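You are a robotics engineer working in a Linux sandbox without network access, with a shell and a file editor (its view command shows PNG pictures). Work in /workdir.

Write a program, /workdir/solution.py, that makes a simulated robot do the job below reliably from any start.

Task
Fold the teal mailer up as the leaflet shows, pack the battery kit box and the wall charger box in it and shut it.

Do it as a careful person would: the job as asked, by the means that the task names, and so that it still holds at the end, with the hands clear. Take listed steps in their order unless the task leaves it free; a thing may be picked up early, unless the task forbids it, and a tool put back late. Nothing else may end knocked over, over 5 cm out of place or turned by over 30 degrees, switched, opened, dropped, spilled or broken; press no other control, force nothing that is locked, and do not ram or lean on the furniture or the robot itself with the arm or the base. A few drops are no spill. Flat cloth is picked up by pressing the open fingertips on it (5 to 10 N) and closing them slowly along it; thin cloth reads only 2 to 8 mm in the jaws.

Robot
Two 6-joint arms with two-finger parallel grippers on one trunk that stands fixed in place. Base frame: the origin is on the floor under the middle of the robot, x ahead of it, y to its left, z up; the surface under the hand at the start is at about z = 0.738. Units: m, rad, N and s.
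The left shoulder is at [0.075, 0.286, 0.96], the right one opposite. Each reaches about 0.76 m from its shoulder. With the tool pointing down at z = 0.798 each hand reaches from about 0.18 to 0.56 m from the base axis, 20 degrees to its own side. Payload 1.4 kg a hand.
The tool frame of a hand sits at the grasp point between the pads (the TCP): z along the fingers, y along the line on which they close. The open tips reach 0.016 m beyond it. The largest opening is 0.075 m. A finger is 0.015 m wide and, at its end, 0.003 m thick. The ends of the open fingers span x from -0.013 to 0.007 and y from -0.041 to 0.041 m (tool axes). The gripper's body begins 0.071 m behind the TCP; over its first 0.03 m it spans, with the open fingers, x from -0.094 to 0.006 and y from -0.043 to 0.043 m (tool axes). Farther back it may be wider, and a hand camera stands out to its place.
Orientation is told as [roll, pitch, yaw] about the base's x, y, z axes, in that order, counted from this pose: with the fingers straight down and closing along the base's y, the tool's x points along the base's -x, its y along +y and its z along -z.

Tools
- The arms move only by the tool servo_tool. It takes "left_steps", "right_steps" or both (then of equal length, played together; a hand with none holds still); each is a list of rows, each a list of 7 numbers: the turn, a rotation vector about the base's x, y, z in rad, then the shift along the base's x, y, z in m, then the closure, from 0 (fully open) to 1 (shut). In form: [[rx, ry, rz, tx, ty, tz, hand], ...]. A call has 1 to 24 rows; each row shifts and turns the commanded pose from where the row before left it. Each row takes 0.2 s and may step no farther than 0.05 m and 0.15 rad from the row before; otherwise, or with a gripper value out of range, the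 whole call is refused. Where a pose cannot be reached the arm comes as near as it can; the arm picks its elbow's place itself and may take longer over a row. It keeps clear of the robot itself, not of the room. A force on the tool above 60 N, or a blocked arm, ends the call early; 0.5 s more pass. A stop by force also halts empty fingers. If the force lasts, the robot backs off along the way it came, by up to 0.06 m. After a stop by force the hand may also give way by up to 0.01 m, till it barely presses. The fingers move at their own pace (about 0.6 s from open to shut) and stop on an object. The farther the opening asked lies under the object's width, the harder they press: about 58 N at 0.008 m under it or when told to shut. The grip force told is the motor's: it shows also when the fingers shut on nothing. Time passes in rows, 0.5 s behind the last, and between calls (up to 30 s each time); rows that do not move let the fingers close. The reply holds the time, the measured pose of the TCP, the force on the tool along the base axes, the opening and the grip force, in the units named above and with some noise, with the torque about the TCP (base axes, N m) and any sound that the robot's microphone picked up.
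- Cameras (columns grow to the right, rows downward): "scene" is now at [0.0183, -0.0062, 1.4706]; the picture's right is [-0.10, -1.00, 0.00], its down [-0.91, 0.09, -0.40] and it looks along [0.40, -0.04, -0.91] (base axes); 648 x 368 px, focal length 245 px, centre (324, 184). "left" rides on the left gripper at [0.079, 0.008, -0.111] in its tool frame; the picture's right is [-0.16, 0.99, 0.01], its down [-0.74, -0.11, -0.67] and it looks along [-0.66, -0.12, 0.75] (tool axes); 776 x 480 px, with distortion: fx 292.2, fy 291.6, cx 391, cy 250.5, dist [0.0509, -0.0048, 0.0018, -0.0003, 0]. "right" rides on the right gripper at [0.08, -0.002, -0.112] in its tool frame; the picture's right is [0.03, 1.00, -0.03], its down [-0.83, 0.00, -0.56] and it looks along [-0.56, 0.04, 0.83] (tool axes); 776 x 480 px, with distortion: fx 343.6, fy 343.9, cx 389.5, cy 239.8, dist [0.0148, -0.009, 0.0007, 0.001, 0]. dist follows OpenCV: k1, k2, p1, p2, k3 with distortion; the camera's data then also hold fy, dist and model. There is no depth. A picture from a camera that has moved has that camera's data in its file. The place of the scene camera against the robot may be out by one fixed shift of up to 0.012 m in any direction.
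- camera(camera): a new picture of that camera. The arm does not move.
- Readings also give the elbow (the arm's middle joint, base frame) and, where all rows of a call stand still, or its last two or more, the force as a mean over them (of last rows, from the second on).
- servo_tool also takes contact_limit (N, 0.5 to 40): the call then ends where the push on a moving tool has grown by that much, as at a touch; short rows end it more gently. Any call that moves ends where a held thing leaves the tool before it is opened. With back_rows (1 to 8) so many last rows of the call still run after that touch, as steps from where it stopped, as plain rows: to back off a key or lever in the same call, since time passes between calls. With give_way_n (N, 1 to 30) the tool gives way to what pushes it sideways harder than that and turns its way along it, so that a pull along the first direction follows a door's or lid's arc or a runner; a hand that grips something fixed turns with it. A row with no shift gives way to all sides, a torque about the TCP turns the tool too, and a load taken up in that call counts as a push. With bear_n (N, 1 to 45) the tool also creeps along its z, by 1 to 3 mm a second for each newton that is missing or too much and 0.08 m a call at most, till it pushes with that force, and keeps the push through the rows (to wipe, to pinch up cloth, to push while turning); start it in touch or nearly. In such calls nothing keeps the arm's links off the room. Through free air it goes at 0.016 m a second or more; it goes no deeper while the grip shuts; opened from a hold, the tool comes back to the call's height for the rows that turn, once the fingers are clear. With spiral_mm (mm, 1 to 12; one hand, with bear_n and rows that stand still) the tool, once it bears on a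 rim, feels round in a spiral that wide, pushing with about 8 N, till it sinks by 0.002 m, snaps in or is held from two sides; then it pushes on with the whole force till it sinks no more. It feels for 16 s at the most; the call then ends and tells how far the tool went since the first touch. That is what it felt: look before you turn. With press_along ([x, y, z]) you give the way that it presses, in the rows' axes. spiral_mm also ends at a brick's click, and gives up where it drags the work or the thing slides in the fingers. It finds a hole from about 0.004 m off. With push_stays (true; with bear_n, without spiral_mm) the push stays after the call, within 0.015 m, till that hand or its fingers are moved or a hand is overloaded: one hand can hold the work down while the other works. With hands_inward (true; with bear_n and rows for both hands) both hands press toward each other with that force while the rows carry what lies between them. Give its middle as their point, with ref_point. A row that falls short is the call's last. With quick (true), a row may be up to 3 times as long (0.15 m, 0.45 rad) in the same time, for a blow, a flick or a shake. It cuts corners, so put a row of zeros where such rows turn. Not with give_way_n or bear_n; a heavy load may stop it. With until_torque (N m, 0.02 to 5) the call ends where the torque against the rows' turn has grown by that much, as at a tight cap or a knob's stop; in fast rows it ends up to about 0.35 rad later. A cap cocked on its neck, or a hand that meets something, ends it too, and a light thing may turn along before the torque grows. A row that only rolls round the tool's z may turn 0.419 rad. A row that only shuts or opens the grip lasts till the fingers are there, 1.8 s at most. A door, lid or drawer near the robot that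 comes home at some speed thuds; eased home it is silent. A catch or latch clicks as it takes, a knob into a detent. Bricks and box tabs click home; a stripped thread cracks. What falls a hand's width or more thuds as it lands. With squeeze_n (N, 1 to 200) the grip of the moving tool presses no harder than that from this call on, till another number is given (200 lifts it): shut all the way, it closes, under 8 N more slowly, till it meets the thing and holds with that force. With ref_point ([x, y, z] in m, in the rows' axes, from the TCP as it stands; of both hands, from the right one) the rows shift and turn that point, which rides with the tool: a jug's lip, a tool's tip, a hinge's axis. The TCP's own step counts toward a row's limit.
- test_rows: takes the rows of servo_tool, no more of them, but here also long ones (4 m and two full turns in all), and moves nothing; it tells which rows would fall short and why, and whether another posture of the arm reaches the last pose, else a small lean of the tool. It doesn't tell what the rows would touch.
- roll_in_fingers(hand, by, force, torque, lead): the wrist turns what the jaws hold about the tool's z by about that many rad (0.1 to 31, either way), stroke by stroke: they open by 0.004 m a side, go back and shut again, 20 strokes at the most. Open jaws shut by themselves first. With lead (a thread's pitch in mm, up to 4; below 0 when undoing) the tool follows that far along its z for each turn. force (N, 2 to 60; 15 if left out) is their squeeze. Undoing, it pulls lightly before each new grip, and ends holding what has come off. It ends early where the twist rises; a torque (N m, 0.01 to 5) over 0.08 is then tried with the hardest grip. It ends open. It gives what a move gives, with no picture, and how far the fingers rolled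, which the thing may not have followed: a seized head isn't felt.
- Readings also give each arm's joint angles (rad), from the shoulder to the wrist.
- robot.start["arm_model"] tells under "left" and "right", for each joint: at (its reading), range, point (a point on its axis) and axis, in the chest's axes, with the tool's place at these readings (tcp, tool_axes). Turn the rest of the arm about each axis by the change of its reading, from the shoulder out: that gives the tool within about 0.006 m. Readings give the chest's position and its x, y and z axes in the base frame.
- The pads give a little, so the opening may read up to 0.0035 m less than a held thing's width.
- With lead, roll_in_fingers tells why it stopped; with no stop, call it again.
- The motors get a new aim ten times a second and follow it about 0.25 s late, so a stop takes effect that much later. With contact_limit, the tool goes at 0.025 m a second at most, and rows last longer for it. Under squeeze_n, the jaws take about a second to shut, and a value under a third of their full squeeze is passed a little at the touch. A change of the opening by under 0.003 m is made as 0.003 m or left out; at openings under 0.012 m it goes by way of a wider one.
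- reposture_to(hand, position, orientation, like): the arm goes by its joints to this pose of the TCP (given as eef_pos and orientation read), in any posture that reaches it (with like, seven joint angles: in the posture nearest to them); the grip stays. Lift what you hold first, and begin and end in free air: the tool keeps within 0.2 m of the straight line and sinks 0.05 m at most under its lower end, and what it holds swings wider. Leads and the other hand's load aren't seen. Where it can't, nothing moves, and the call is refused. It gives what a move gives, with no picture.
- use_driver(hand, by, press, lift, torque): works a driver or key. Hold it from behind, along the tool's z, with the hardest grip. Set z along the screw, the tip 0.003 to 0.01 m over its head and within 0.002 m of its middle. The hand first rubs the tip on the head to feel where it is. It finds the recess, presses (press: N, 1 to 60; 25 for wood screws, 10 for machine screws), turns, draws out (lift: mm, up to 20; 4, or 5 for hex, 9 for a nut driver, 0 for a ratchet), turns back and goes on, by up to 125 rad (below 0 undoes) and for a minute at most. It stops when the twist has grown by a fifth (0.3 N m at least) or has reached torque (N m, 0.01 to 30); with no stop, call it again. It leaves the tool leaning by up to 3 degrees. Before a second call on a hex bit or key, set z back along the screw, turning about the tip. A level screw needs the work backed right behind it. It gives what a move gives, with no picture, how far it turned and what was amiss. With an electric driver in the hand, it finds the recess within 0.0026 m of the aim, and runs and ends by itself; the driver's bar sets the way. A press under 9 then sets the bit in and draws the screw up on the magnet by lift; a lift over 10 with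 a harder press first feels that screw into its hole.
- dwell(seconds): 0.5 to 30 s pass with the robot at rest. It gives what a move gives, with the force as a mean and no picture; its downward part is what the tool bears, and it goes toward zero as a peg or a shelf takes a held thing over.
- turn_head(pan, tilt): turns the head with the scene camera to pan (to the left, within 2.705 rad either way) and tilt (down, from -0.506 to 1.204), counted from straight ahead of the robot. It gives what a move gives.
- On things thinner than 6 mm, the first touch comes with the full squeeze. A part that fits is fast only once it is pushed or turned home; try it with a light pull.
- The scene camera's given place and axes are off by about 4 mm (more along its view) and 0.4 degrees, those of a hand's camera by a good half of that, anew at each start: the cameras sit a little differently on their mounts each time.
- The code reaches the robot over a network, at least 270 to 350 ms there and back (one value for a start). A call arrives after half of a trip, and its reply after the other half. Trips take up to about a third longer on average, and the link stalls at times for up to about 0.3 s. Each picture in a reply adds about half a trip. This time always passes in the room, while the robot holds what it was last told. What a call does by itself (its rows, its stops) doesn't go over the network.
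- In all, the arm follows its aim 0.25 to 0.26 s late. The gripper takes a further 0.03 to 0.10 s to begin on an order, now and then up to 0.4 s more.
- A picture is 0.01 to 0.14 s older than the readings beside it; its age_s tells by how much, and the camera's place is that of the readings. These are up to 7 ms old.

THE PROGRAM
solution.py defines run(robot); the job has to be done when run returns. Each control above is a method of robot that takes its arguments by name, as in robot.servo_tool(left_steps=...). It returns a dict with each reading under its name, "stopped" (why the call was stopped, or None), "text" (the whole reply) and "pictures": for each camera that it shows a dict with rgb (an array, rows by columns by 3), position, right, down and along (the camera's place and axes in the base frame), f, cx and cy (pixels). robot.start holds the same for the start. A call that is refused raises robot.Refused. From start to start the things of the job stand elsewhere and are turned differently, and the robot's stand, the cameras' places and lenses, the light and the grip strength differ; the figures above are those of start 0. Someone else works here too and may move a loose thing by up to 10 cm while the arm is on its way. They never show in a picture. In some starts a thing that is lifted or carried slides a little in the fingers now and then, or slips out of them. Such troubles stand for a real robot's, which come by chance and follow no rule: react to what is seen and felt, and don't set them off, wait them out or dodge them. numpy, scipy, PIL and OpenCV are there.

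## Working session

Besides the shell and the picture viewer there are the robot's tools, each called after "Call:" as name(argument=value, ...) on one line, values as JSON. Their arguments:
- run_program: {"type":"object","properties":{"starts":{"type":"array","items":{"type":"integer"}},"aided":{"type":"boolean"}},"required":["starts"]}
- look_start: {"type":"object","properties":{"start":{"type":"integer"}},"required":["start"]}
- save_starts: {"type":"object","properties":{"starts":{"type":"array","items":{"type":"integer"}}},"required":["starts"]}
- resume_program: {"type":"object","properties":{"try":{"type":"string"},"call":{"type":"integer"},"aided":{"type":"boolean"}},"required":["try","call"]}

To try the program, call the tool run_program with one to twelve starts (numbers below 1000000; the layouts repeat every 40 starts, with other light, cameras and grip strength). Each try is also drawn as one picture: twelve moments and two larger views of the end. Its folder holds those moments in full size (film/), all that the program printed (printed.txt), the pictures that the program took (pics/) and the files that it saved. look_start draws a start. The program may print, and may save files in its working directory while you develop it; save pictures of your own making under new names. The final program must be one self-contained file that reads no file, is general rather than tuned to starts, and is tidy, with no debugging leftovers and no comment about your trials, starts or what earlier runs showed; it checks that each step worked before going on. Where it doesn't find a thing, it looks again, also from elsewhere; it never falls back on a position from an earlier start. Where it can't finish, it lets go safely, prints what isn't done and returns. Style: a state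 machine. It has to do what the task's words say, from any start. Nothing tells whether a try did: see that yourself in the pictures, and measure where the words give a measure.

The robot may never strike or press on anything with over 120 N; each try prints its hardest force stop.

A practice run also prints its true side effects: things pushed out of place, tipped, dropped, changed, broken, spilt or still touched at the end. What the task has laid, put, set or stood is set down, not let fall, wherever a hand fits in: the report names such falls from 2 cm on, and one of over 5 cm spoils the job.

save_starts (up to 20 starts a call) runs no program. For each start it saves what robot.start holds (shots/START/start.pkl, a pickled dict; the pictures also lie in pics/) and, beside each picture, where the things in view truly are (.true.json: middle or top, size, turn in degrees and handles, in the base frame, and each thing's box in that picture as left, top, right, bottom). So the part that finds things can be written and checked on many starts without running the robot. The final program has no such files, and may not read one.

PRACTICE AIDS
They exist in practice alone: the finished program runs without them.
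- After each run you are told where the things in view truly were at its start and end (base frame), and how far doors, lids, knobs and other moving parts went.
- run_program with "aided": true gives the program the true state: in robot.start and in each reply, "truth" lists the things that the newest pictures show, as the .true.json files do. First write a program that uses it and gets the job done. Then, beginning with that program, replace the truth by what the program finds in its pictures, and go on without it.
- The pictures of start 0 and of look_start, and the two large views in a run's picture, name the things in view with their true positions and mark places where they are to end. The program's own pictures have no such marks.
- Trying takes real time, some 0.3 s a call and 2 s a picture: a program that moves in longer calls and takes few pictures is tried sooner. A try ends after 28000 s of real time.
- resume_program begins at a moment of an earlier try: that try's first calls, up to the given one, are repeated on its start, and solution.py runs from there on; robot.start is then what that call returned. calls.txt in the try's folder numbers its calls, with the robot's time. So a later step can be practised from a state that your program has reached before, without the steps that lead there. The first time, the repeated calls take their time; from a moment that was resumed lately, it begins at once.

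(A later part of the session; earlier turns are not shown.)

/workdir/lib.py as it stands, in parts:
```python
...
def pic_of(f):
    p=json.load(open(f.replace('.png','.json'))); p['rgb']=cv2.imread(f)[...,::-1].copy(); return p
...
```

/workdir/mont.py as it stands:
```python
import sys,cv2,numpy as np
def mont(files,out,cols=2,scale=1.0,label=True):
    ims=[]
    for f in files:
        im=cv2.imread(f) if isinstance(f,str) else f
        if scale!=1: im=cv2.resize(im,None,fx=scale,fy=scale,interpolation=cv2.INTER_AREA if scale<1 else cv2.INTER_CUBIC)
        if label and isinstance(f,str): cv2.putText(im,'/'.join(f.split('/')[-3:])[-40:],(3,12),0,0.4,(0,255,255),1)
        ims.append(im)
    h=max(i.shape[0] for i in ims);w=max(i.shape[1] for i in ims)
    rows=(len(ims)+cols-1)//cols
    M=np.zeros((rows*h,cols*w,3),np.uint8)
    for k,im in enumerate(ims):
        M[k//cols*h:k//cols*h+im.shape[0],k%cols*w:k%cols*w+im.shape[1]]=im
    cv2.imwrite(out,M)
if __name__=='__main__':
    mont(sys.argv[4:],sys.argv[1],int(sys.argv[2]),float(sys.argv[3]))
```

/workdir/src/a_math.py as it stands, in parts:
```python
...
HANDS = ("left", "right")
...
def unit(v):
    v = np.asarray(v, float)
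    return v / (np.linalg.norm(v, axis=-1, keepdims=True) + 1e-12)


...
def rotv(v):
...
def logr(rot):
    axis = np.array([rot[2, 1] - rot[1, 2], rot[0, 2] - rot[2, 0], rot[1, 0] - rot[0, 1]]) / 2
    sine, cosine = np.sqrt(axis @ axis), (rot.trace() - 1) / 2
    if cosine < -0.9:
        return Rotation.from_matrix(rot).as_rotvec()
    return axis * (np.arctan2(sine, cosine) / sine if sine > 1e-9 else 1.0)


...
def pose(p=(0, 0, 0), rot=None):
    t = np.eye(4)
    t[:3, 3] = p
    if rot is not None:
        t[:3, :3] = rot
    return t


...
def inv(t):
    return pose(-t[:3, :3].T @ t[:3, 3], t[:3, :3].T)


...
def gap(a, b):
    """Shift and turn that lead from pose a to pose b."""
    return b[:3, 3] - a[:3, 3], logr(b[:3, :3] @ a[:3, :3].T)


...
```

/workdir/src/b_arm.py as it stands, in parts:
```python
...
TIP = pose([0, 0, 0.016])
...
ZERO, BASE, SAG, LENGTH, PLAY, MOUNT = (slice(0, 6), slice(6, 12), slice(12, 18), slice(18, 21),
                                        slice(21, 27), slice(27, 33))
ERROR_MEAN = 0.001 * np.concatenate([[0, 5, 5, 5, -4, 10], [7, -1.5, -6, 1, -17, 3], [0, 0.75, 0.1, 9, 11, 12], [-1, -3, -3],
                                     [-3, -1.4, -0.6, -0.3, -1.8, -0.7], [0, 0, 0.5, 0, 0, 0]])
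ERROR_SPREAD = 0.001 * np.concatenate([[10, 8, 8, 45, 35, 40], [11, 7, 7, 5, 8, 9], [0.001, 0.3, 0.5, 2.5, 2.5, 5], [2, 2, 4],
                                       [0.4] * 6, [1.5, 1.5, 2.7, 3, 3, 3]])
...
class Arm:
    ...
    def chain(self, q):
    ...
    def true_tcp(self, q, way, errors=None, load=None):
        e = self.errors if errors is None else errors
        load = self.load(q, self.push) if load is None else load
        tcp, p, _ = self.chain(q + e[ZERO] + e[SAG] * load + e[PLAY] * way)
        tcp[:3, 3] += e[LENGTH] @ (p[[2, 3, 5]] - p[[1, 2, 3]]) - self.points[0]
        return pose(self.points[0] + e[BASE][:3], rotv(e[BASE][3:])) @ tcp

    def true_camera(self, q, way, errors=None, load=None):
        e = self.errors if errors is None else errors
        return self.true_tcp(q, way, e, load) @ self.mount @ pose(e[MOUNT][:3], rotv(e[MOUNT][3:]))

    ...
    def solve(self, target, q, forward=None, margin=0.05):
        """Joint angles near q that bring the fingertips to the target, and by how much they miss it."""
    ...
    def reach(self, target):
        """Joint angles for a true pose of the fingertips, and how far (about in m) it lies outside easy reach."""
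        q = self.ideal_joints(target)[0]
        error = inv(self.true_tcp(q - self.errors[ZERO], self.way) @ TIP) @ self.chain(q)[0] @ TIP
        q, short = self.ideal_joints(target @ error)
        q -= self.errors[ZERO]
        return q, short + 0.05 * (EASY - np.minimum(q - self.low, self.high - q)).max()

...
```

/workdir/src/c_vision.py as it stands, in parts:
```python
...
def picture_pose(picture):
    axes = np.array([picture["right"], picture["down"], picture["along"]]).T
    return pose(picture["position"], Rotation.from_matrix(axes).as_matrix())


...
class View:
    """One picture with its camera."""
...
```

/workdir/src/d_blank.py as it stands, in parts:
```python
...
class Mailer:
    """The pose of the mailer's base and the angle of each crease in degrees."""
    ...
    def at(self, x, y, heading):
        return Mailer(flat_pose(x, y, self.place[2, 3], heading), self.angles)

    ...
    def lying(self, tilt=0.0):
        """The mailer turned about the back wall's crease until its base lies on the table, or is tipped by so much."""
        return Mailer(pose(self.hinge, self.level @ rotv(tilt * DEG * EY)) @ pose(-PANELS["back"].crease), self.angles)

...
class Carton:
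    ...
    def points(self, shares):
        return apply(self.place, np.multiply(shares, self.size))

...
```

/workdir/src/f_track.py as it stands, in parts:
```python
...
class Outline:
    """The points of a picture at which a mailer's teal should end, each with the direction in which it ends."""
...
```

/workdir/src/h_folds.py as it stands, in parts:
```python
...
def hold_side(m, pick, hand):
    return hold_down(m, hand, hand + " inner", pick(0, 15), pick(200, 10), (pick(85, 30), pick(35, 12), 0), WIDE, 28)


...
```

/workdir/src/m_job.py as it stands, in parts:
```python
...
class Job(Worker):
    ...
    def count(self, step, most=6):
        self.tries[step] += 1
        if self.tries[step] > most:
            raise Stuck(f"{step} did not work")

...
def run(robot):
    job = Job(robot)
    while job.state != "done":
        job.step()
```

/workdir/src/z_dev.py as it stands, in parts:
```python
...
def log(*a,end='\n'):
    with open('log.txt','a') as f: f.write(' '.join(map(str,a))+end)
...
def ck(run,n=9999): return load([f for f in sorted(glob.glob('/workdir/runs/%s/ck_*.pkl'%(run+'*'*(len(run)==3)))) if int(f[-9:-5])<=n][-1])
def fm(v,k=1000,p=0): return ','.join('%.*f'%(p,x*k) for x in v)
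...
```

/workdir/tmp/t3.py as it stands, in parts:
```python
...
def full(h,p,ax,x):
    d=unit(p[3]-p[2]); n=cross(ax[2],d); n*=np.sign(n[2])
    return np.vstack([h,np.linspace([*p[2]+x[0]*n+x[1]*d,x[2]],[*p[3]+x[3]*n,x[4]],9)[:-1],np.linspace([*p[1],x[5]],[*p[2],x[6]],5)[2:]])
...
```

```bash
cd /workdir && cat lib.py | head -50; sed -n 1,100p src/f_track.py; ls runs/179*/pics/*right.png
```

```text
import glob
for _f in sorted(glob.glob('/workdir/src/[a-z]_*.py')): exec(compile(open(_f).read(),_f,'exec'))
from mont import mont
import json
def pic_of(f):
    p=json.load(open(f.replace('.png','.json'))); p['rgb']=cv2.imread(f)[...,::-1].copy(); return p
import sys
class Fix:
    def __init__(s,v): s.v=list(v); s.values=[]
    def __call__(s,a,b): return s.v.pop(0)


# ---------------------------------------------------------------- following the mailer in pictures

def mailer_edges(step=6 * MM):
    """Points along the outlines of all panels, once for each face: panel, point, outward normal, face, is it cut?"""
    flat, found = Mailer(np.eye(4)), []
    for k, (name, panel) in enumerate(PANELS.items()):
        joined = [j for j, other in enumerate(NAMES) if PANELS[other].parent == name or panel.parent == other]
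        for a, b, normal in zip(panel.corners, np.roll(panel.corners, -1, 0), panel.normals):
            count = int(np.linalg.norm(b - a) / step)
            for point in a + np.outer((np.arange(count) + 0.5) / max(count, 1), b - a):
                cut = flat.locate(np.array([point + 0.5 * MM * normal]))[0][joined].min() > 0
                found += [(k, point, normal, face, cut) for face in (1, -1)]
    return [np.array(column) for column in zip(*found)]


def lineage(name):
    return [name, *lineage(PANELS[name].parent)] if name else []


EDGES = mailer_edges()
HANGS_ON = np.array([[crease in lineage(name) for crease in NAMES[1:]] for name in NAMES])


class Outline:
    """The points of a picture at which a mailer's teal should end, each with the direction in which it ends."""

    def __init__(self, view, camera, mailer, crease=None):
        chosen = HANGS_ON[EDGES[0], NAMES.index(crease) - 1] if crease else slice(None)
        panel, point, normal, face, cut = (column[chosen] for column in EDGES)
        eye, turn = camera[:3, 3], mailer.stack[panel, :3, :3]
        point = np.einsum("nij,nj->ni", turn, point) + mailer.stack[panel, :3, 3]
        out, up = np.einsum("nij,nj->ni", turn, normal), turn[:, :, 2] * face[:, None]
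        face_seen, rim_seen = dot(up, eye - point) > HALF_CARD, cut & (dot(out, eye - point) > 0)
        side = unit(cross(cross(out, up), eye - point))
        side *= np.sign(np.where(face_seen, dot(side, out), -dot(side, up)))[:, None]
        point = point + HALF_CARD * np.where(cut[:, None], up, side)
        pixel = (point - eye) @ camera[:3, 2] / view.focal[0]
        uv = view.project(point, camera)
        use = np.flatnonzero((face_seen | rim_seen) & (pixel > 1e-4) & view.shows(uv))
        inner, outer = (mailer.hits(eye, point[use] + way * pixel[use, None] * side[use]) for way in (-3, 3))
        ends = np.isinf(outer).all(0) | (rim_seen & (np.abs(dot(side, up)) * HALF_CARD > 0.35 * pixel))[use]
        ends &= np.isfinite(inner).any(0)
        nearest = np.minimum(inner, outer)
        nearest[panel[use], np.arange(len(use))] = np.inf
        use = use[ends & (nearest.min(0) > -0.002)]
        self.view, self.panel, self.point, self.pixel, self.uv = view, panel[use], point[use], pixel[use], uv[use]
        flow = np.stack([view.project(self.point + MM * axis, camera) - self.uv for axis in np.eye(3)], -1) / MM
        self.across = unit(np.einsum("nij,nj->ni", flow, cross(out, up)[use]))[:, ::-1] * [-1, 1]
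        self.across *= np.sign(dot(np.einsum("nij,nj->ni", flow, side[use]), self.across))[:, None]
        slope = np.einsum("ni,nij->nj", self.across, flow)
        pivots = np.array([apply(mailer.frames[name], PANELS[name].crease) for name in NAMES[1:]])
        axes = np.array([mailer.vector(name, *PANELS[name].axis) for name in NAMES[1:]])
        # How far each point moves across the outline with the mailer's pose and creases, and with the camera's pose.
        self.by_mailer = np.c_[slope, cross(self.point - mailer.hinge, slope) @ mailer.level,
                               dot(cross(self.point[:, None] - pivots, slope[:, None]), axes) * HANGS_ON[self.panel]]
        self.by_camera = -np.c_[slope @ camera[:3, :3], cross(self.point - eye, slope) @ camera[:3, :3]]

    def match(self, reach):
        """How far across, up to about reach pixels, the teal does end, and how clearly (0 to 1)."""
        if not len(self.uv):
            return np.zeros(0), np.zeros(0)
        view, reach = self.view, np.broadcast_to(reach, len(self.uv))[:, None]
        steps = np.arange(-np.ceil(reach.max()) - 2, np.ceil(reach.max()) + 2.1, 0.5)
        line, steps = self.uv[:, None] + steps[:, None] * self.across[:, None], steps[4:-4]
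        chroma, teal = sample(view.chroma, line), sample(view.teal, line)
        beyond = np.minimum(teal[:, 8:], teal[:, 5:-3])
        clear = np.clip((teal[:, :-8] - beyond - 0.06) / 0.12, 0, 1) * (teal[:, :-8] > 0.2)
        clear *= (np.abs(steps) <= reach) & view.shows(line[:, 8:])
        drop = (chroma[:, 3:-5] - chroma[:, 5:-3]) * clear
        best = (np.sqrt(np.maximum(drop, 0)) * np.exp(-0.3 * (steps / np.maximum(reach, 4)) ** 2)).argmax(1)
        near = np.clip(best[:, None] + np.arange(-3, 4), 0, len(steps) - 1)
        peak = np.take_along_axis(drop, near, 1)
        peak = np.maximum(peak - 0.5 * peak.max(1, keepdims=True), 1e-6)
        return (peak * steps[near]).sum(1) / peak.sum(1), clear[np.arange(len(best)), best]


def spread(shift, turn, crease, height=0.0005, tilt=0.002):
    """How far a guess of the mailer may be off: in place (m), in turn about its axes (rad) and at each crease (degrees)."""
    return np.r_[shift, shift, height, min(tilt, 0.002), tilt, turn, np.broadcast_to(crease, len(NAMES) - 1) * DEG]


class Sighting:
    """The mailer and the poses of the cameras, fitted to some pictures."""

    def __init__(self, views, guess, doubt):
        self.views, self.mailer = views, guess
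        self.cameras = [view.pose for view in views]
        prior = block_diag(np.diag(doubt ** 2), *(view.cov for view in views))
        self.slots = [slice(len(doubt) + 6 * k, len(doubt) + 6 * k + 6) for k in range(len(views))]
        x, stiffness = np.zeros(len(prior)), np.linalg.inv(prior)
        for share in (2.5, 1.5, 1, 0.6, 0.3, 0.15, 0, 0):
            outlines, slopes = self.outlines(), []
            for outline, slot in zip(outlines, self.slots):
                slopes.append(np.zeros((len(outline.uv), len(x))))
                slopes[-1][:, :len(doubt)], slopes[-1][:, slot] = outline.by_mailer, outline.by_camera
            reaches = [np.clip(share * np.sqrt(dot(slope @ prior, slope)), 2.5 + MM / outline.pixel, 70)
                       for slope, outline in zip(slopes, outlines)]
            found, clear = np.hstack([outline.match(reach) for outline, reach in zip(outlines, reaches)])
runs/179_start99/pics/000_right.png
runs/179_start99/pics/050_right.png
runs/179_start99/pics/052_right.png
runs/179_start99/pics/055_right.png
runs/179_start99/pics/057_right.png
runs/179_start99/pics/060_right.png
runs/179_start99/pics/062_right.png
runs/179_start99/pics/065_right.png
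runs/179_start99/pics/067_right.png
runs/179_start99/pics/070_right.png
runs/179_start99/pics/072_right.png
runs/179_start99/pics/075_right.png
runs/179_start99/pics/077_right.png
runs/179_start99/pics/080_right.png
runs/179_start99/pics/082_right.png
runs/179_start99/pics/085_right.png
runs/179_start99/pics/087_right.png
```

```bash
cd /workdir && cat > tmp/x.py <<'EOF'
from lib import *
j=ck('179_start99'); a=j.arms['right']; m=j.mailer
fs=sorted(glob.glob('runs/179_start99/pics/*right.png'))[2::2]
out=[]
for k in (0,3,2,4):
    v=View('right',pic_of(fs[k])); q,way,load,seen,wh=a.sightings[k]
    im=cv2.imread(fs[k])
    for cam,col in ((seen,(0,0,255)),(a.true_camera(q,way,None,load),(0,255,255))):
        o=Outline(v,cam,m)
        for u in o.uv: cv2.circle(im,tuple(np.round(u).astype(int)),0,col,-1)
    cov=np.linalg.inv(wh.T@wh); print(k,fm(np.sqrt(np.diag(cov)),p=1),fm(seen[:3,3]))
    cv2.imwrite('tmp/o%d.png'%k,im); out.append('tmp/o%d.png'%k)
import subprocess; subprocess.run(['python3','mont.py','tmp/a.png','2','1']+out)
EOF
python3 - < tmp/x.py
```

```text
0 1.7,1.4,0.9,3.7,3.8,2.1 322,-6,1019
3 1.9,1.8,0.9,5.9,5.4,2.6 387,21,962
2 1.1,1.1,0.8,2.9,3.0,2.4 518,-160,965
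4 2.0,1.6,1.2,5.2,6.3,2.7 393,67,944
```

View /workdir/tmp/a.png

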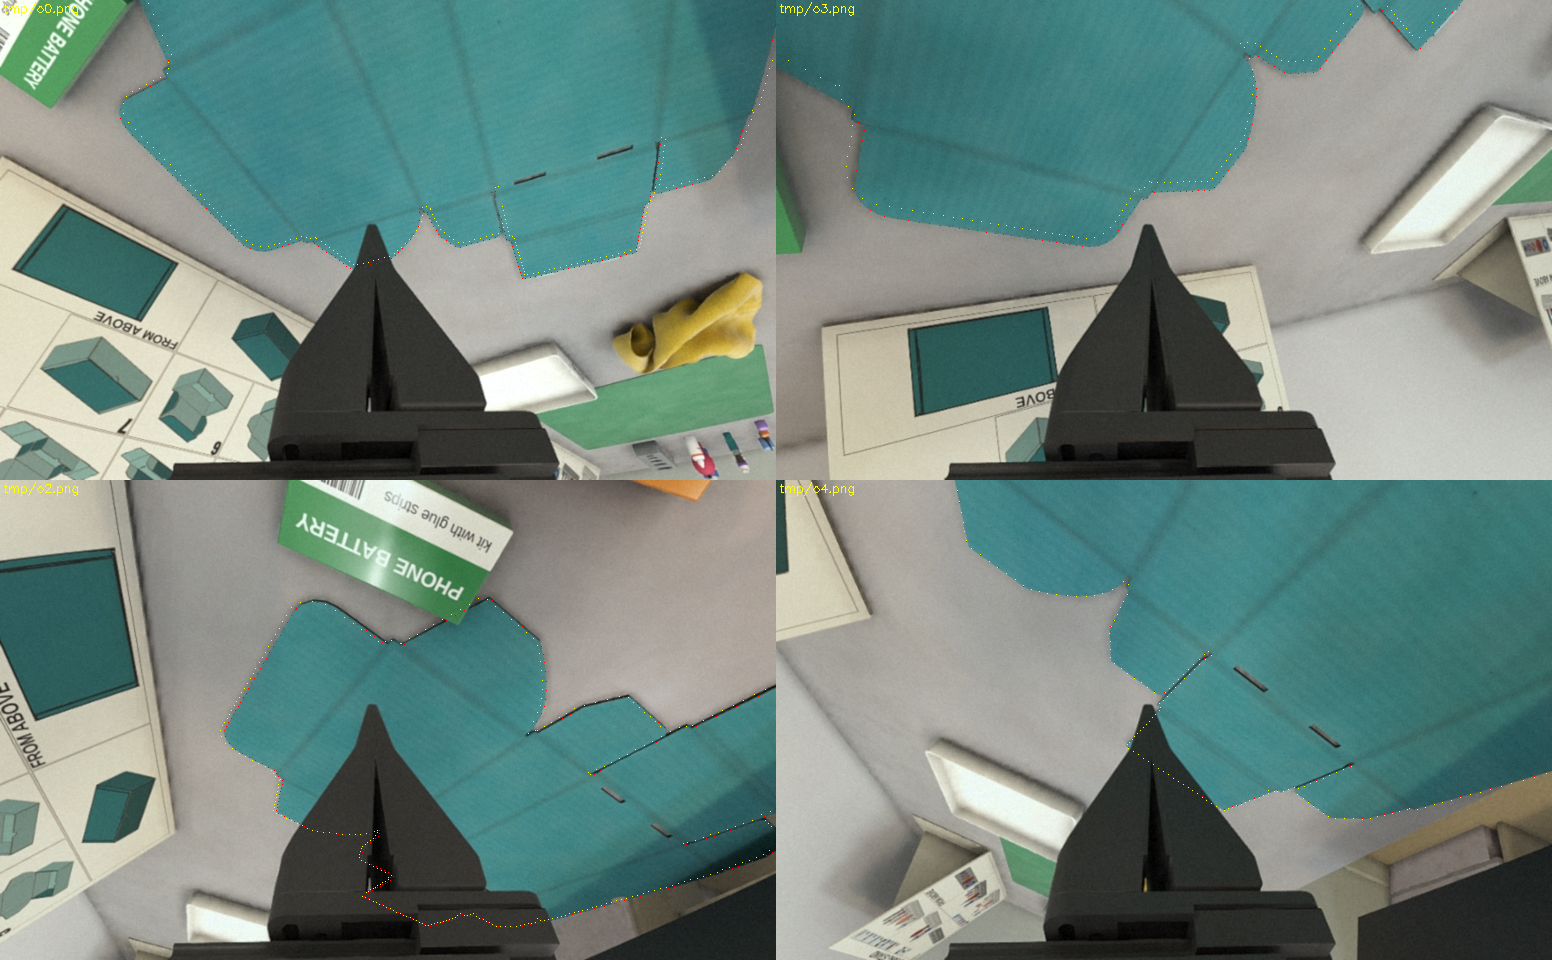

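```bash
cd /workdir && cat > tmp/em.py <<'EOF'
from lib import *
import re
np.set_printoptions(precision=1,suppress=True,linewidth=220)
runs={}
for d in sorted(glob.glob('runs/1[2-6]?_start*')):
    f=sorted(glob.glob(d+'/ck_*.pkl'))
    if len(f)>8 and int(f[0][-9:-5])<70: runs[d.split('start')[1]]=d[5:]
print(len(runs))
Q0=np.array([0,0.6,1.4,1.1,1.55,0])
def cam(a,q,way,load,e,x):
    pts,ax=a.points,a.axes
    a.points=pts+x[12:30].reshape(6,3); a.axes=unit(ax+x[30:48].reshape(6,3))
    d=q-Q0
    r=a.true_camera(q+x[:6]*np.sin(d)+x[6:12]*(np.cos(d)-1),way,e,load)
    a.points,a.axes=pts,ax
    return r
data=[]
for s,r in runs.items():
    j=ck(r,330)
    for h in HANDS:
        a=j.arms[h]
        if len(a.errors)!=33: continue
        def mis(p):
            out=[]
            for q,way,load,seen,wh in a.sightings:
                d=inv(seen)@cam(a,q,way,load,p[:33],p[33:])
                out.append(wh@np.r_[d[:3,3],logr(d[:3,:3])])
            return np.concatenate(out)
        p=np.r_[a.errors,np.zeros(48)]; now=mis(p)
        J=np.array([(mis(p+1e-5*u)-now)/1e-5 for u in np.eye(81)]).T
        data.append((s,h,J,J@p-now))
pickle.dump(data,open('tmp/em.pkl','wb'))
EOF
time python3 - < tmp/em.py; cat > tmp/em2.py <<'EOF'
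from lib import *
np.set_printoptions(precision=1,suppress=True,linewidth=220)
data=pickle.load(open('tmp/em.pkl','rb'))
def em(extra,its=150):
    mu=np.r_[ERROR_MEAN,np.zeros(48)]; sd=np.r_[ERROR_SPREAD,np.maximum(extra,1e-7)]; s2=0.3
    for it in range(its):
        P=[];V=[];R=0;N=0;ll=0;W=[]
        for s,h,J,y in data:
            Js=J*sd; C=np.linalg.inv(Js.T@Js/s2+np.eye(81)); z=C@Js.T@(y-J@mu)/s2; r=y-J@mu-Js@z
            P.append(mu+sd*z);V.append(np.diag(C)*sd**2);R+=r@r+np.sum((Js@C)*Js);N+=len(y)
            ll+=-.5*(r@r/s2+z@z+len(y)*np.log(s2)-np.linalg.slogdet(C)[1]); W.append(np.sqrt((r.reshape(-1,6)**2).mean(1)).max())
        P=np.array(P); mu=P.mean(0); sd=np.sqrt(P.var(0)+np.mean(V,0)); s2=R/N
    print('ll %.0f s %.2f worst'%(ll,s2**.5),np.sort(W)[-8:]); return mu,sd,P
for name,sl,v in (('none',[],0),('gain',[slice(0,6)],.005),('gain+cos',[slice(0,12)],.005),('points',[slice(12,30)],.001),('axes',[slice(30,48)],.004),('all',[slice(0,48)],.002)):
    x=np.zeros(48)
    for s in sl: x[s]=v
    print(name,end=' '); mu,sd,P=em(x)
    for s in sl: print('  mu',mu[33:][s]*1000,'\n  sd',sd[33:][s]*1000)
print(mu[:33]*1000,sd[:33]*1000,sep='\n')
EOF
time python3 - < tmp/em2.py
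```

```text
38
none ll -2814 s 0.56 worst [1.4 1.4 1.6 1.6 1.9 1.9 2.2 3.9]
gain ll -2785 s 0.56 worst [1.3 1.4 1.5 1.5 1.9 1.9 2.  3.9]
  mu [ 0.3  1.3  0.3  2.5 -1.1  0.4] 
  sd [1.7 1.2 0.3 1.  1.7 0.1]
gain+cos ll -2678 s 0.54 worst [1.2 1.3 1.3 1.4 1.7 1.9 1.9 3.9]
  mu [-0.1  0.3  0.1  1.1 -1.2  0.3  0.3 -0.1 -1.1 10.3 -1.5 -0.3] 
  sd [0.3 0.4 0.2 0.4 1.  0.1 3.8 1.8 6.1 1.4 2.5 0.1]
points ll -2712 s 0.54 worst [1.3 1.4 1.5 1.7 1.7 1.7 1.9 3.5]
  mu [ 0.5 -0.2 -0.  -0.9 -0.  -0.3 -0.4 -0.5  0.  -0.5  0.2  0.   1.   0.7  1.5  0.3 -0.2 -0.1] 
  sd [0.6 1.5 1.  0.3 0.4 0.5 0.4 0.8 0.1 0.1 0.3 0.2 0.6 1.2 2.4 0.2 0.2 1. ]
axes ll -2759 s 0.55 worst [1.3 1.4 1.5 1.5 1.9 1.9 1.9 3.7]
  mu [-0.3  0.7 -0.  -1.6  1.   0.7 -1.   0.2  0.9 -1.2 -0.5  1.2  0.4 -0.8 -0.7 -0.6  0.4 -1.1] 
  sd [4.4 0.9 4.  0.4 0.8 1.2 0.3 0.8 0.6 0.9 1.1 2.7 1.5 0.8 1.5 0.4 1.4 4. ]
all ll -2532 s 0.51 worst [1.1 1.1 1.2 1.2 1.3 1.7 1.8 3.3]
  mu [ 0.2  0.  -0.   1.4 -1.6  0.5  0.2 -1.4  0.4  7.5 -1.1 -0.2  0.4  0.1 -0.  -1.2 -0.  -0.2 -0.2 -0.2  0.  -0.5  0.1 -0.3  0.8  0.9  1.7  0.3 -0.2 -0.2  0.2  1.  -0.  -1.1  0.4  0.6 -0.2 -0.3  0.7 -0.4 -1.2  0.7 -0.3
  0.  -0.4 -0.6  0.3 -0.4] 
  sd [0.3 0.3 0.2 0.4 0.8 0.1 3.5 1.6 6.2 1.2 1.7 0.1 0.3 1.1 2.  0.2 0.4 0.1 0.3 0.4 0.1 0.1 0.3 0.2 0.7 1.3 2.1 0.4 0.2 2.  4.7 0.5 2.  0.6 0.8 1.5 0.2 0.6 0.5 1.9 1.4 2.2 0.8 0.4 0.5 0.3 0.9 2. ]
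[  0.1   5.1   8.1   3.6  -2.    7.9   6.1  -0.6  -6.9   1.  -15.5   4.9   0.    0.7  -0.6  10.8  10.8  31.6  -0.5  -3.6   2.9  -2.9  -1.3  -0.4  -0.2  -1.7  -0.8   0.1   0.7  -0.8  -0.7  -0.6   0.4]
[ 3.4  0.6  2.7 36.5 26.2 37.7  9.3  5.5  7.1  1.6  2.   7.1  0.   0.   1.   2.2  0.9  4.5  0.5  2.8 35.2  0.7  0.4  0.1  0.   0.2  0.1  1.5  0.9  2.7  2.7  2.5  1. ]
real	0m11.715s
user	0m11.450s
sys	0m0.068s

real	0m14.779s
user	0m29.189s
sys	0m0.040s
```

```bash
cd /workdir && cat > tmp/em3.py <<'EOF'
from lib import *
np.set_printoptions(precision=1,suppress=True,linewidth=220)
data=pickle.load(open('tmp/em.pkl','rb'))
names=['Z%d'%i for i in range(6)]+['B%d'%i for i in range(6)]+['S%d'%i for i in range(6)]+['L%d'%i for i in range(3)]+['P%d'%i for i in range(6)]+['M%d'%i for i in range(6)]+['G%d'%i for i in range(6)]+['C%d'%i for i in range(6)]+['p%d%s'%(i,c) for i in range(6) for c in 'xyz']+['a%d%s'%(i,c) for i in range(6) for c in 'xyz']
mu=np.r_[ERROR_MEAN,np.zeros(48)]; sd0=np.r_[ERROR_SPREAD,np.full(48,1e-7)]
def fit(J,y,sd,s2=.25):
    Js=J*sd; z=np.linalg.solve(Js.T@Js/s2+np.eye(81),Js.T@(y-J@mu)/s2); r=y-J@mu-Js@z
    return r@r/s2+z@z,np.sqrt((r.reshape(-1,6)**2).mean(1)),sd*z
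for s,h,J,y in data:
    c,w,_=fit(J,y,sd0)
    if w.max()>1.45:
        g=[]
        for k in range(81):
            sd=sd0.copy(); sd[k]=.3; c2,w2,p=fit(J,y,sd); g.append((c2,names[k],p[k]*1000))
        print(s,h,len(y),'cost %.0f max %.1f@%d'%(c,w.max(),w.argmax()),['%s=%.0f:%.0f'%(n,p,c) for c,n,p in sorted(g)[:5]])
EOF
python3 - < tmp/em3.py
```

```text
59 right 48 cost 333 max 1.7@3 ['C2=-39:228', 'L2=-183:281', 'S3=26:286', 'C1=-43:296', 'p2y=-10:304']
60 right 96 cost 152 max 1.9@1 ['G3=9:142', 'p5y=2:145', 'M0=-4:146', 'a4x=-7:148', 'a4y=9:148']
17 right 96 cost 687 max 2.8@11 ['C0=25:481', 'p4z=20:506', 'G0=-24:513', 'p0x=13:518', 'L2=-249:528']
34 right 96 cost 366 max 1.6@11 ['p4y=8:325', 'L2=123:325', 'p4x=23:327', 'S2=6:343', 'C2=-13:346']
57 right 96 cost 644 max 4.2@3 ['p0y=5:593', 'p4z=10:602', 'a1z=7:607', 'L2=-106:615', 'p0x=5:616']
81 right 96 cost 309 max 2.0@3 ['p4x=12:280', 'p4y=6:280', 'C1=-23:285', 'p5x=-3:292', 'L2=84:293']
99 right 96 cost 581 max 1.8@3 ['C2=-28:451', 'L2=-150:526', 'C1=-34:532', 'p2y=-10:538', 'p2x=5:538']
```

```bash
cd /workdir && cat > tmp/em4.py <<'EOF'
from lib import *
from itertools import combinations
np.set_printoptions(precision=1,suppress=True,linewidth=220)
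data=pickle.load(open('tmp/em.pkl','rb'))
mu=np.r_[ERROR_MEAN,np.zeros(48)]; sd=np.r_[ERROR_SPREAD,np.full(48,1e-7)]
runs={}
for d in sorted(glob.glob('runs/1[2-6]?_start*')):
    f=sorted(glob.glob(d+'/ck_*.pkl'))
    if len(f)>8 and int(f[0][-9:-5])<70: runs[d.split('start')[1]]=d[5:]
def fit(J,y,use,s2=.25):
    u=np.repeat(use,6); Js=J*sd; z=np.linalg.solve(Js[u].T@Js[u]/s2+np.eye(81),Js[u].T@(y-J@mu)[u]/s2); r=y-J@mu-Js@z
    return r[u]@r[u]/s2+z@z,r.reshape(-1,6),z
for s,h,J,y in data:
    if h=='right' and s in '59 17 34 57 81 99'.split():
        a=ck(runs[s],330).arms[h]; n=len(y)//6; res=[]
        q2=np.array([x[0][2] for x in a.sightings])
        for lim in (0.7,):
            c,r,z=fit(J,y,q2>lim); print(s,'only bent: cost %.0f of %d'%(c,6*(q2>lim).sum()),z[[1,2,6,8]])
        for k in np.flatnonzero(q2<0.7)[:4]:
            q,way,load,seen,wh=a.sightings[k]; sh,t=gap(a.true_camera(q,way,(mu+sd*z)[:33],load),seen)
            print('   #%d q'%k,fm(q,1,2),'res',fm(sh),'|',fm(t),'%.1f'%np.sqrt((r[k]**2).mean()))
EOF
python3 - < tmp/em4.py
```

```text
59 only bent: cost 15 of 24 [ 0.4  0.4  0.4 -0.7]
   #0 q 0.86,0.95,0.54,1.34,1.62,0.16 res -7,-2,-2 | -1,7,1 4.3
   #3 q 0.62,1.11,0.49,1.05,1.36,0.60 res -12,-2,-4 | -5,8,-3 6.9
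   #4 q 1.02,1.17,0.46,0.96,1.66,-0.68 res -10,-3,-2 | -0,8,-1 5.5
   #5 q 1.04,1.10,0.56,1.19,1.60,0.30 res -8,-3,-0 | -0,3,-3 4.0
17 only bent: cost 38 of 48 [ 0.5 -0.7  1.9 -1.1]
   #0 q 0.86,0.99,0.51,1.36,1.61,0.17 res -2,-1,0 | -2,0,-0 1.2
   #3 q 0.67,1.11,0.54,1.04,1.41,0.55 res -9,2,0 | -2,4,9 5.4
   #4 q 1.08,1.18,0.52,0.92,1.74,-0.71 res -0,-1,-0 | 2,0,-1 0.5
   #5 q 1.10,1.11,0.58,1.18,1.66,0.27 res -1,-1,0 | -1,1,1 0.7
34 only bent: cost 26 of 48 [ 0.4 -0.3 -1.4  0.5]
   #0 q 0.87,1.04,0.45,1.40,1.61,0.17 res 6,4,-3 | -1,5,7 4.1
   #3 q 0.64,1.14,0.54,1.10,1.44,0.55 res 6,4,-4 | 0,3,7 3.4
   #4 q 1.03,1.19,0.52,1.03,1.71,-0.75 res 5,3,-2 | 3,6,4 2.7
   #5 q 1.05,1.14,0.58,1.27,1.66,0.22 res 2,2,-1 | 0,2,2 1.8
57 only bent: cost 58 of 72 [ 0.4 -1.4  1.7 -1.1]
   #0 q 0.86,0.97,0.54,1.35,1.62,0.17 res -1,-0,1 | -1,-0,1 0.5
   #3 q 0.67,1.10,0.57,1.01,1.41,0.55 res -9,4,1 | -1,4,11 5.9
   #4 q 1.07,1.16,0.55,0.89,1.73,-0.71 res 1,1,-0 | 1,1,1 0.6
   #5 q 1.10,1.11,0.60,1.16,1.65,0.28 res -1,0,1 | -1,1,2 0.7
81 only bent: cost 27 of 54 [ 0.1 -0.5 -1.1 -0.5]
   #0 q 0.87,0.97,0.53,1.35,1.61,0.17 res 3,2,-0 | -1,8,4 1.9
   #3 q 0.63,1.15,0.49,1.11,1.41,0.53 res 5,2,-3 | 2,6,11 3.7
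   #4 q 1.02,1.19,0.50,1.01,1.67,-0.78 res 3,1,-1 | 1,5,5 0.7
   #5 q 1.05,1.13,0.57,1.25,1.63,0.21 res 1,-0,1 | 2,4,-1 0.8
99 only bent: cost 38 of 48 [ 0.1  0.5  2.  -1.1]
   #0 q 0.87,0.97,0.50,1.38,1.61,0.17 res -7,-2,-2 | -4,13,1 5.2
   #3 q 0.65,1.09,0.52,1.07,1.35,0.61 res -10,-3,-4 | -1,11,3 6.6
   #4 q 1.06,1.13,0.55,0.94,1.68,-0.64 res -7,-3,-2 | -3,6,-1 4.3
   #5 q 1.08,1.09,0.57,1.20,1.61,0.34 res -7,-3,-1 | -1,4,-2 3.7
```

```bash
cd /workdir && cat > tmp/em5.py <<'EOF'
exec(open('tmp/em4.py').read().split("for s,h,J,y in data")[0])
for s,h,J,y in data:
    if h=='right' and s in '17 34 57 99'.split():
        a=ck(runs[s],330).arms[h]
        q2=np.array([x[0][2] for x in a.sightings]); c,r,z=fit(J,y,q2>.7); e=(mu+sd*z)[:33]
        print(s,'zero',fm(e[:6]),'base',fm(e[6:12]))
        for k in range(8):
            q,way,load,seen,wh=a.sightings[k]; M=a.mount@pose(e[MOUNT][:3],rotv(e[MOUNT][3:]))
            rd=a.chain(q)[0]; s1,t1=gap(rd,seen@inv(M)); s2,t2=gap(rd,a.true_tcp(q,way,e,load))
            print('   #%d'%k,fm(rd[:3,3]),'r%.0f'%(1000*np.linalg.norm(rd[:3,3]-a.points[1])),'seen',fm(s1),'|',fm(t1),' model',fm(s2),'|',fm(t2),'%.1f'%np.sqrt((r[k]**2).mean()))
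EOF
python3 - < tmp/em5.py
```

```text
17 zero -9,9,-1,69,-44,24 base 27,-1,-14,-1,-14,-4
   #0 389,85,941 r497 seen 12,-16,-19 | -38,83,-28  model 14,-15,-19 | -36,83,-28 1.2
   #1 316,-48,848 r366 seen 11,-12,-10 | -32,85,-28  model 11,-10,-13 | -29,87,-30 0.5
   #2 497,-49,874 r497 seen 9,-9,-20 | -10,90,-22  model 9,-10,-20 | -10,91,-22 0.3
   #3 479,96,890 r569 seen 4,-11,-20 | -28,96,-13  model 14,-14,-20 | -25,92,-21 5.4
   #4 394,202,866 r603 seen 19,-20,-28 | -55,77,-18  model 19,-19,-28 | -57,77,-17 0.5
   #5 302,172,862 r534 seen 19,-20,-22 | -63,71,-30  model 19,-19,-22 | -62,70,-30 0.7
   #6 367,64,851 r480 seen 12,-12,-17 | -38,81,-29  model 13,-13,-18 | -35,81,-29 0.5
   #7 375,-200,908 r318 seen 8,-4,-16 | 7,87,-28  model 7,-4,-15 | 7,87,-30 0.3
34 zero -7,8,2,-83,-45,33 base -8,1,-2,2,-15,-3
   #0 384,86,930 r498 seen 6,20,-7 | 80,-6,-23  model 1,15,-3 | 82,-12,-31 4.1
   #1 307,-86,849 r336 seen 2,15,-5 | 68,-35,-39  model 2,15,-5 | 67,-35,-39 0.2
   #2 502,-77,865 r491 seen 2,12,-3 | 78,-38,-31  model 2,12,-3 | 77,-38,-31 0.2
   #3 482,68,872 r558 seen 10,15,-3 | 73,-23,-18  model 4,10,1 | 73,-26,-26 3.4
   #4 402,168,858 r584 seen 3,15,-6 | 84,10,-19  model -1,12,-4 | 81,4,-23 2.7
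   #5 315,136,848 r514 seen 1,18,-9 | 78,-0,-35  model -1,15,-8 | 78,-3,-36 1.8
   #6 372,35,839 r466 seen 1,17,-6 | 82,-26,-36  model 1,17,-6 | 82,-26,-37 0.2
   #7 378,-215,900 r318 seen 5,11,-5 | 63,-56,-40  model 5,11,-4 | 63,-57,-39 0.2
57 zero -7,8,-6,75,-42,27 base 26,-2,-14,-2,-15,-3
   #0 388,84,942 r496 seen 11,-16,-17 | -39,80,-28  model 12,-16,-17 | -37,81,-29 0.5
   #1 320,-48,853 r368 seen 10,-12,-10 | -31,87,-28  model 9,-11,-11 | -30,85,-29 0.6
   #2 503,-49,877 r501 seen 7,-9,-18 | -11,88,-22  model 7,-10,-19 | -10,89,-22 0.4
   #3 479,96,889 r570 seen 1,-10,-18 | -28,94,-11  model 11,-15,-19 | -26,90,-22 5.9
   #4 397,203,869 r605 seen 17,-20,-27 | -56,77,-16  model 17,-21,-27 | -57,76,-18 0.6
   #5 302,173,862 r535 seen 16,-20,-20 | -63,68,-29  model 17,-21,-20 | -62,67,-30 0.7
   #6 366,65,850 r480 seen 10,-13,-16 | -35,79,-27  model 11,-14,-16 | -36,78,-28 0.4
   #7 375,-198,910 r318 seen 6,-5,-14 | 5,85,-28  model 6,-5,-14 | 5,85,-29 0.2
99 zero 0,6,9,64,17,-42 base 29,2,-14,-0,-16,3
   #0 384,87,953 r501 seen 11,-19,-22 | -93,38,39  model 19,-17,-19 | -89,24,37 5.2
   #1 315,-46,866 r366 seen 16,-14,-16 | -69,30,43  model 16,-14,-16 | -69,29,43 0.3
   #2 496,-54,884 r496 seen 13,-9,-18 | -71,46,41  model 14,-9,-18 | -70,45,41 0.4
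   #3 481,92,909 r571 seen 6,-18,-29 | -82,42,33  model 16,-15,-24 | -81,31,30 6.6
   #4 390,200,885 r602 seen 16,-21,-26 | -107,12,28  model 23,-18,-24 | -105,6,29 4.3
   #5 302,172,878 r537 seen 17,-23,-23 | -100,8,34  model 24,-20,-22 | -100,4,36 3.7
   #6 368,66,867 r484 seen 15,-16,-20 | -85,36,45  model 15,-16,-19 | -85,36,46 0.4
   #7 367,-192,917 r315 seen 13,-8,-15 | -55,55,45  model 12,-8,-15 | -54,53,44 0.3
```

```bash
cd /workdir && cat > tmp/x.py <<'EOF'
from lib import *
j=ck('179_start99'); a=j.arms['right']; m=j.mailer
fs=sorted(glob.glob('runs/179_start99/pics/*right.png'))[2::2]
for k in range(8):
    q,way,load,seen,wh=a.sightings[k]
    s,t=gap(a.chain(q)[0]@a.mount,picture_pose(pic_of(fs[k]))); print(k,fm(s,p=1),fm(t,p=1),'load',fm(load,1,1),way)
print(a.low,a.high); print(a.points*1000,a.axes)
EOF
python3 - < tmp/x.py
```

```text
0 0.0,0.0,0.0 -0.0,0.0,-0.0 load 0.0,12.7,5.5,0.7,-0.0,-0.0 [ 1.  1. -1.  1.  1.  1.]
1 -0.0,0.0,-0.0 -0.0,-0.0,-0.0 load 0.0,8.9,5.2,0.4,0.2,-0.0 [-1. -1.  1. -1. -1. -1.]
2 -0.0,-0.0,-0.0 0.0,-0.0,-0.0 load 0.0,11.6,5.9,0.7,-0.0,0.0 [-1.  1. -1.  1.  1. -1.]
3 0.0,0.0,0.0 -0.0,0.0,0.0 load 0.0,13.7,6.0,0.9,0.2,-0.0 [ 1.  1. -1.  1. -1.  1.]
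4 -0.0,-0.0,-0.0 0.0,-0.0,0.0 load 0.0,14.0,6.2,1.0,-0.1,0.0 [ 1.  1. -1. -1.  1. -1.]
5 0.0,0.0,0.0 -0.0,0.0,0.0 load 0.0,13.4,5.8,0.6,-0.0,-0.0 [ 1. -1.  1.  1. -1.  1.]
6 0.0,0.0,0.0 -0.0,0.0,0.0 load 0.0,11.7,5.6,0.4,-0.0,-0.0 [-1. -1.  1. -1.  1.  1.]
7 -0.0,0.0,-0.0 -0.0,-0.0,-0.0 load 0.0,7.0,5.5,0.4,0.0,0.0 [-1. -1.  1. -1. -1. -1.]
[-2.6 -1.5  0.  -1.5  0.  -2.1] [3.  2.1 3.1 1.5 3.1 2.1]
[[  60.  -300.   919.1]
 [  77.7 -309.2  960. ]
 [ 105.5 -323.7 1222.1]
 [ 327.9 -439.9 1196.3]
 [ 361.9 -457.7 1121.7]
 [ 326.3 -439.4 1087. ]] [[ 0.   0.   1. ]
 [ 0.5  0.9  0. ]
 [ 0.5  0.9  0. ]
 [ 0.5  0.9  0. ]
 [-0.9  0.5  0. ]
 [-0.  -0.  -1. ]]
```

```bash
cd /workdir && cat > tmp/em6.py <<'EOF'
exec(open('tmp/em4.py').read().split("def fit")[0])
import re
Q0=np.array([0,0.6,1.4,1.1,1.55,0])
def tipof(a,q,p):
    d=q-Q0; x=p[33:]
    return a.true_tcp(q+x[:6]*np.sin(d)+x[6:12]*(np.cos(d)-1),np.zeros(6),p[:33],a.load(q,[0,0,-28]))@TIP
def fit(J,y,w,sd,s2=.25):
    t=w.copy()
    for it in range(4):
        u=np.repeat(t,6); Js=J*sd*u[:,None]; z=np.linalg.solve(Js.T@Js/s2+np.eye(81),Js.T@((y-J@mu)*u)/s2); r=(y-J@(mu+sd*z)).reshape(-1,6)*w[:,None]
        t=w/np.sqrt(1+(r**2).mean(1)/.3)
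    return mu+sd*z
sdc=sd.copy(); sdc[33+6:33+12]=np.array([4,2,10,2,2,.1])/1000
sdt=sdc.copy(); sdt[[1,2,9,10]]=.002,.004,.002,.003
R={h:[] for h in HANDS}
for s,h,J,y in data:
    ez=[float(m[1]) for l in open('runs/%s/moves.txt'%runs[s]) if l.count('|')==1 and (m:=re.search(r'\|%s \S+ e\S+,(\S+) F\S+ p0,0,-28 w7[45]'%h[0],l))]
    if not ez: continue
    j=ck(runs[s],330); a=j.arms[h]; m=Mailer(j.mailer.lying().place).at(0.425,0.07,0)
    q=a.reach(hold_side(m,Fix([0,200,85,35]),h)[-1].pose)[0]
    q2=np.array([x[0][2] for x in a.sightings]); t0=tipof(a,q,np.r_[a.errors,np.zeros(48)]); row=[np.median(ez)]
    one=np.ones(len(q2))
    for w,S in ((one,sd),(np.where(q2<.8,.25,1),sd),(np.where(q2<.8,.01,1),sd),(one,sdc),(np.where(q2<.8,.25,1),sdc),(one,sdt),(np.where(q2<.8,.25,1),sdt)):
        row.append(row[0]+1000*(tipof(a,q,fit(J,y,w,S))-t0)[2,3])
    R[h].append(row)
    if np.abs(np.array(row)+3.3).max()>3: print(s,h,np.array(row))
for h in HANDS: print(h,len(R[h]),np.mean(R[h],0),fm(np.std(R[h],0),1,2))
EOF
python3 - < tmp/em6.py
```

```text
59 right [-6.7 -6.5 -3.5 -3.2 -8.7 -4.3 -8.6 -4.1]
17 right [ 0.2 -3.4 -2.9 -2.9 -3.7 -3.1 -3.7 -2.8]
21 right [-0.2 -0.5 -0.1  0.2 -0.3  0.  -0.4  0.1]
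24 right [-0.8 -1.1 -0.5 -0.3 -1.1 -0.5 -1.2 -0.3]
32 right [-6.6 -6.6 -5.8 -5.5 -6.8 -5.9 -7.  -5.7]
34 right [4.6 4.7 1.3 0.4 4.6 1.4 5.4 2.1]
81 right [ 1.   1.2 -0.3 -1.2  1.  -0.5  1.1 -0. ]
98 right [-6.5 -6.6 -5.7 -5.3 -7.1 -5.9 -7.3 -6.1]
89 right [-7.7 -7.7 -6.6 -6.3 -7.5 -6.6 -7.2 -6.1]
99 right [ -9.2  -9.3  -7.2  -6.9 -11.5  -8.5 -12.   -8.5]
left 37 [-3.4 -3.5 -3.5 -3.5 -3.5 -3.5 -3.6 -3.6] 1.11,1.08,1.08,1.08,1.06,1.06,1.12,1.12
right 35 [-3.  -3.3 -3.  -3.  -3.5 -3.1 -3.3 -2.9] 2.67,2.59,1.93,1.79,2.88,2.04,3.02,2.12
```

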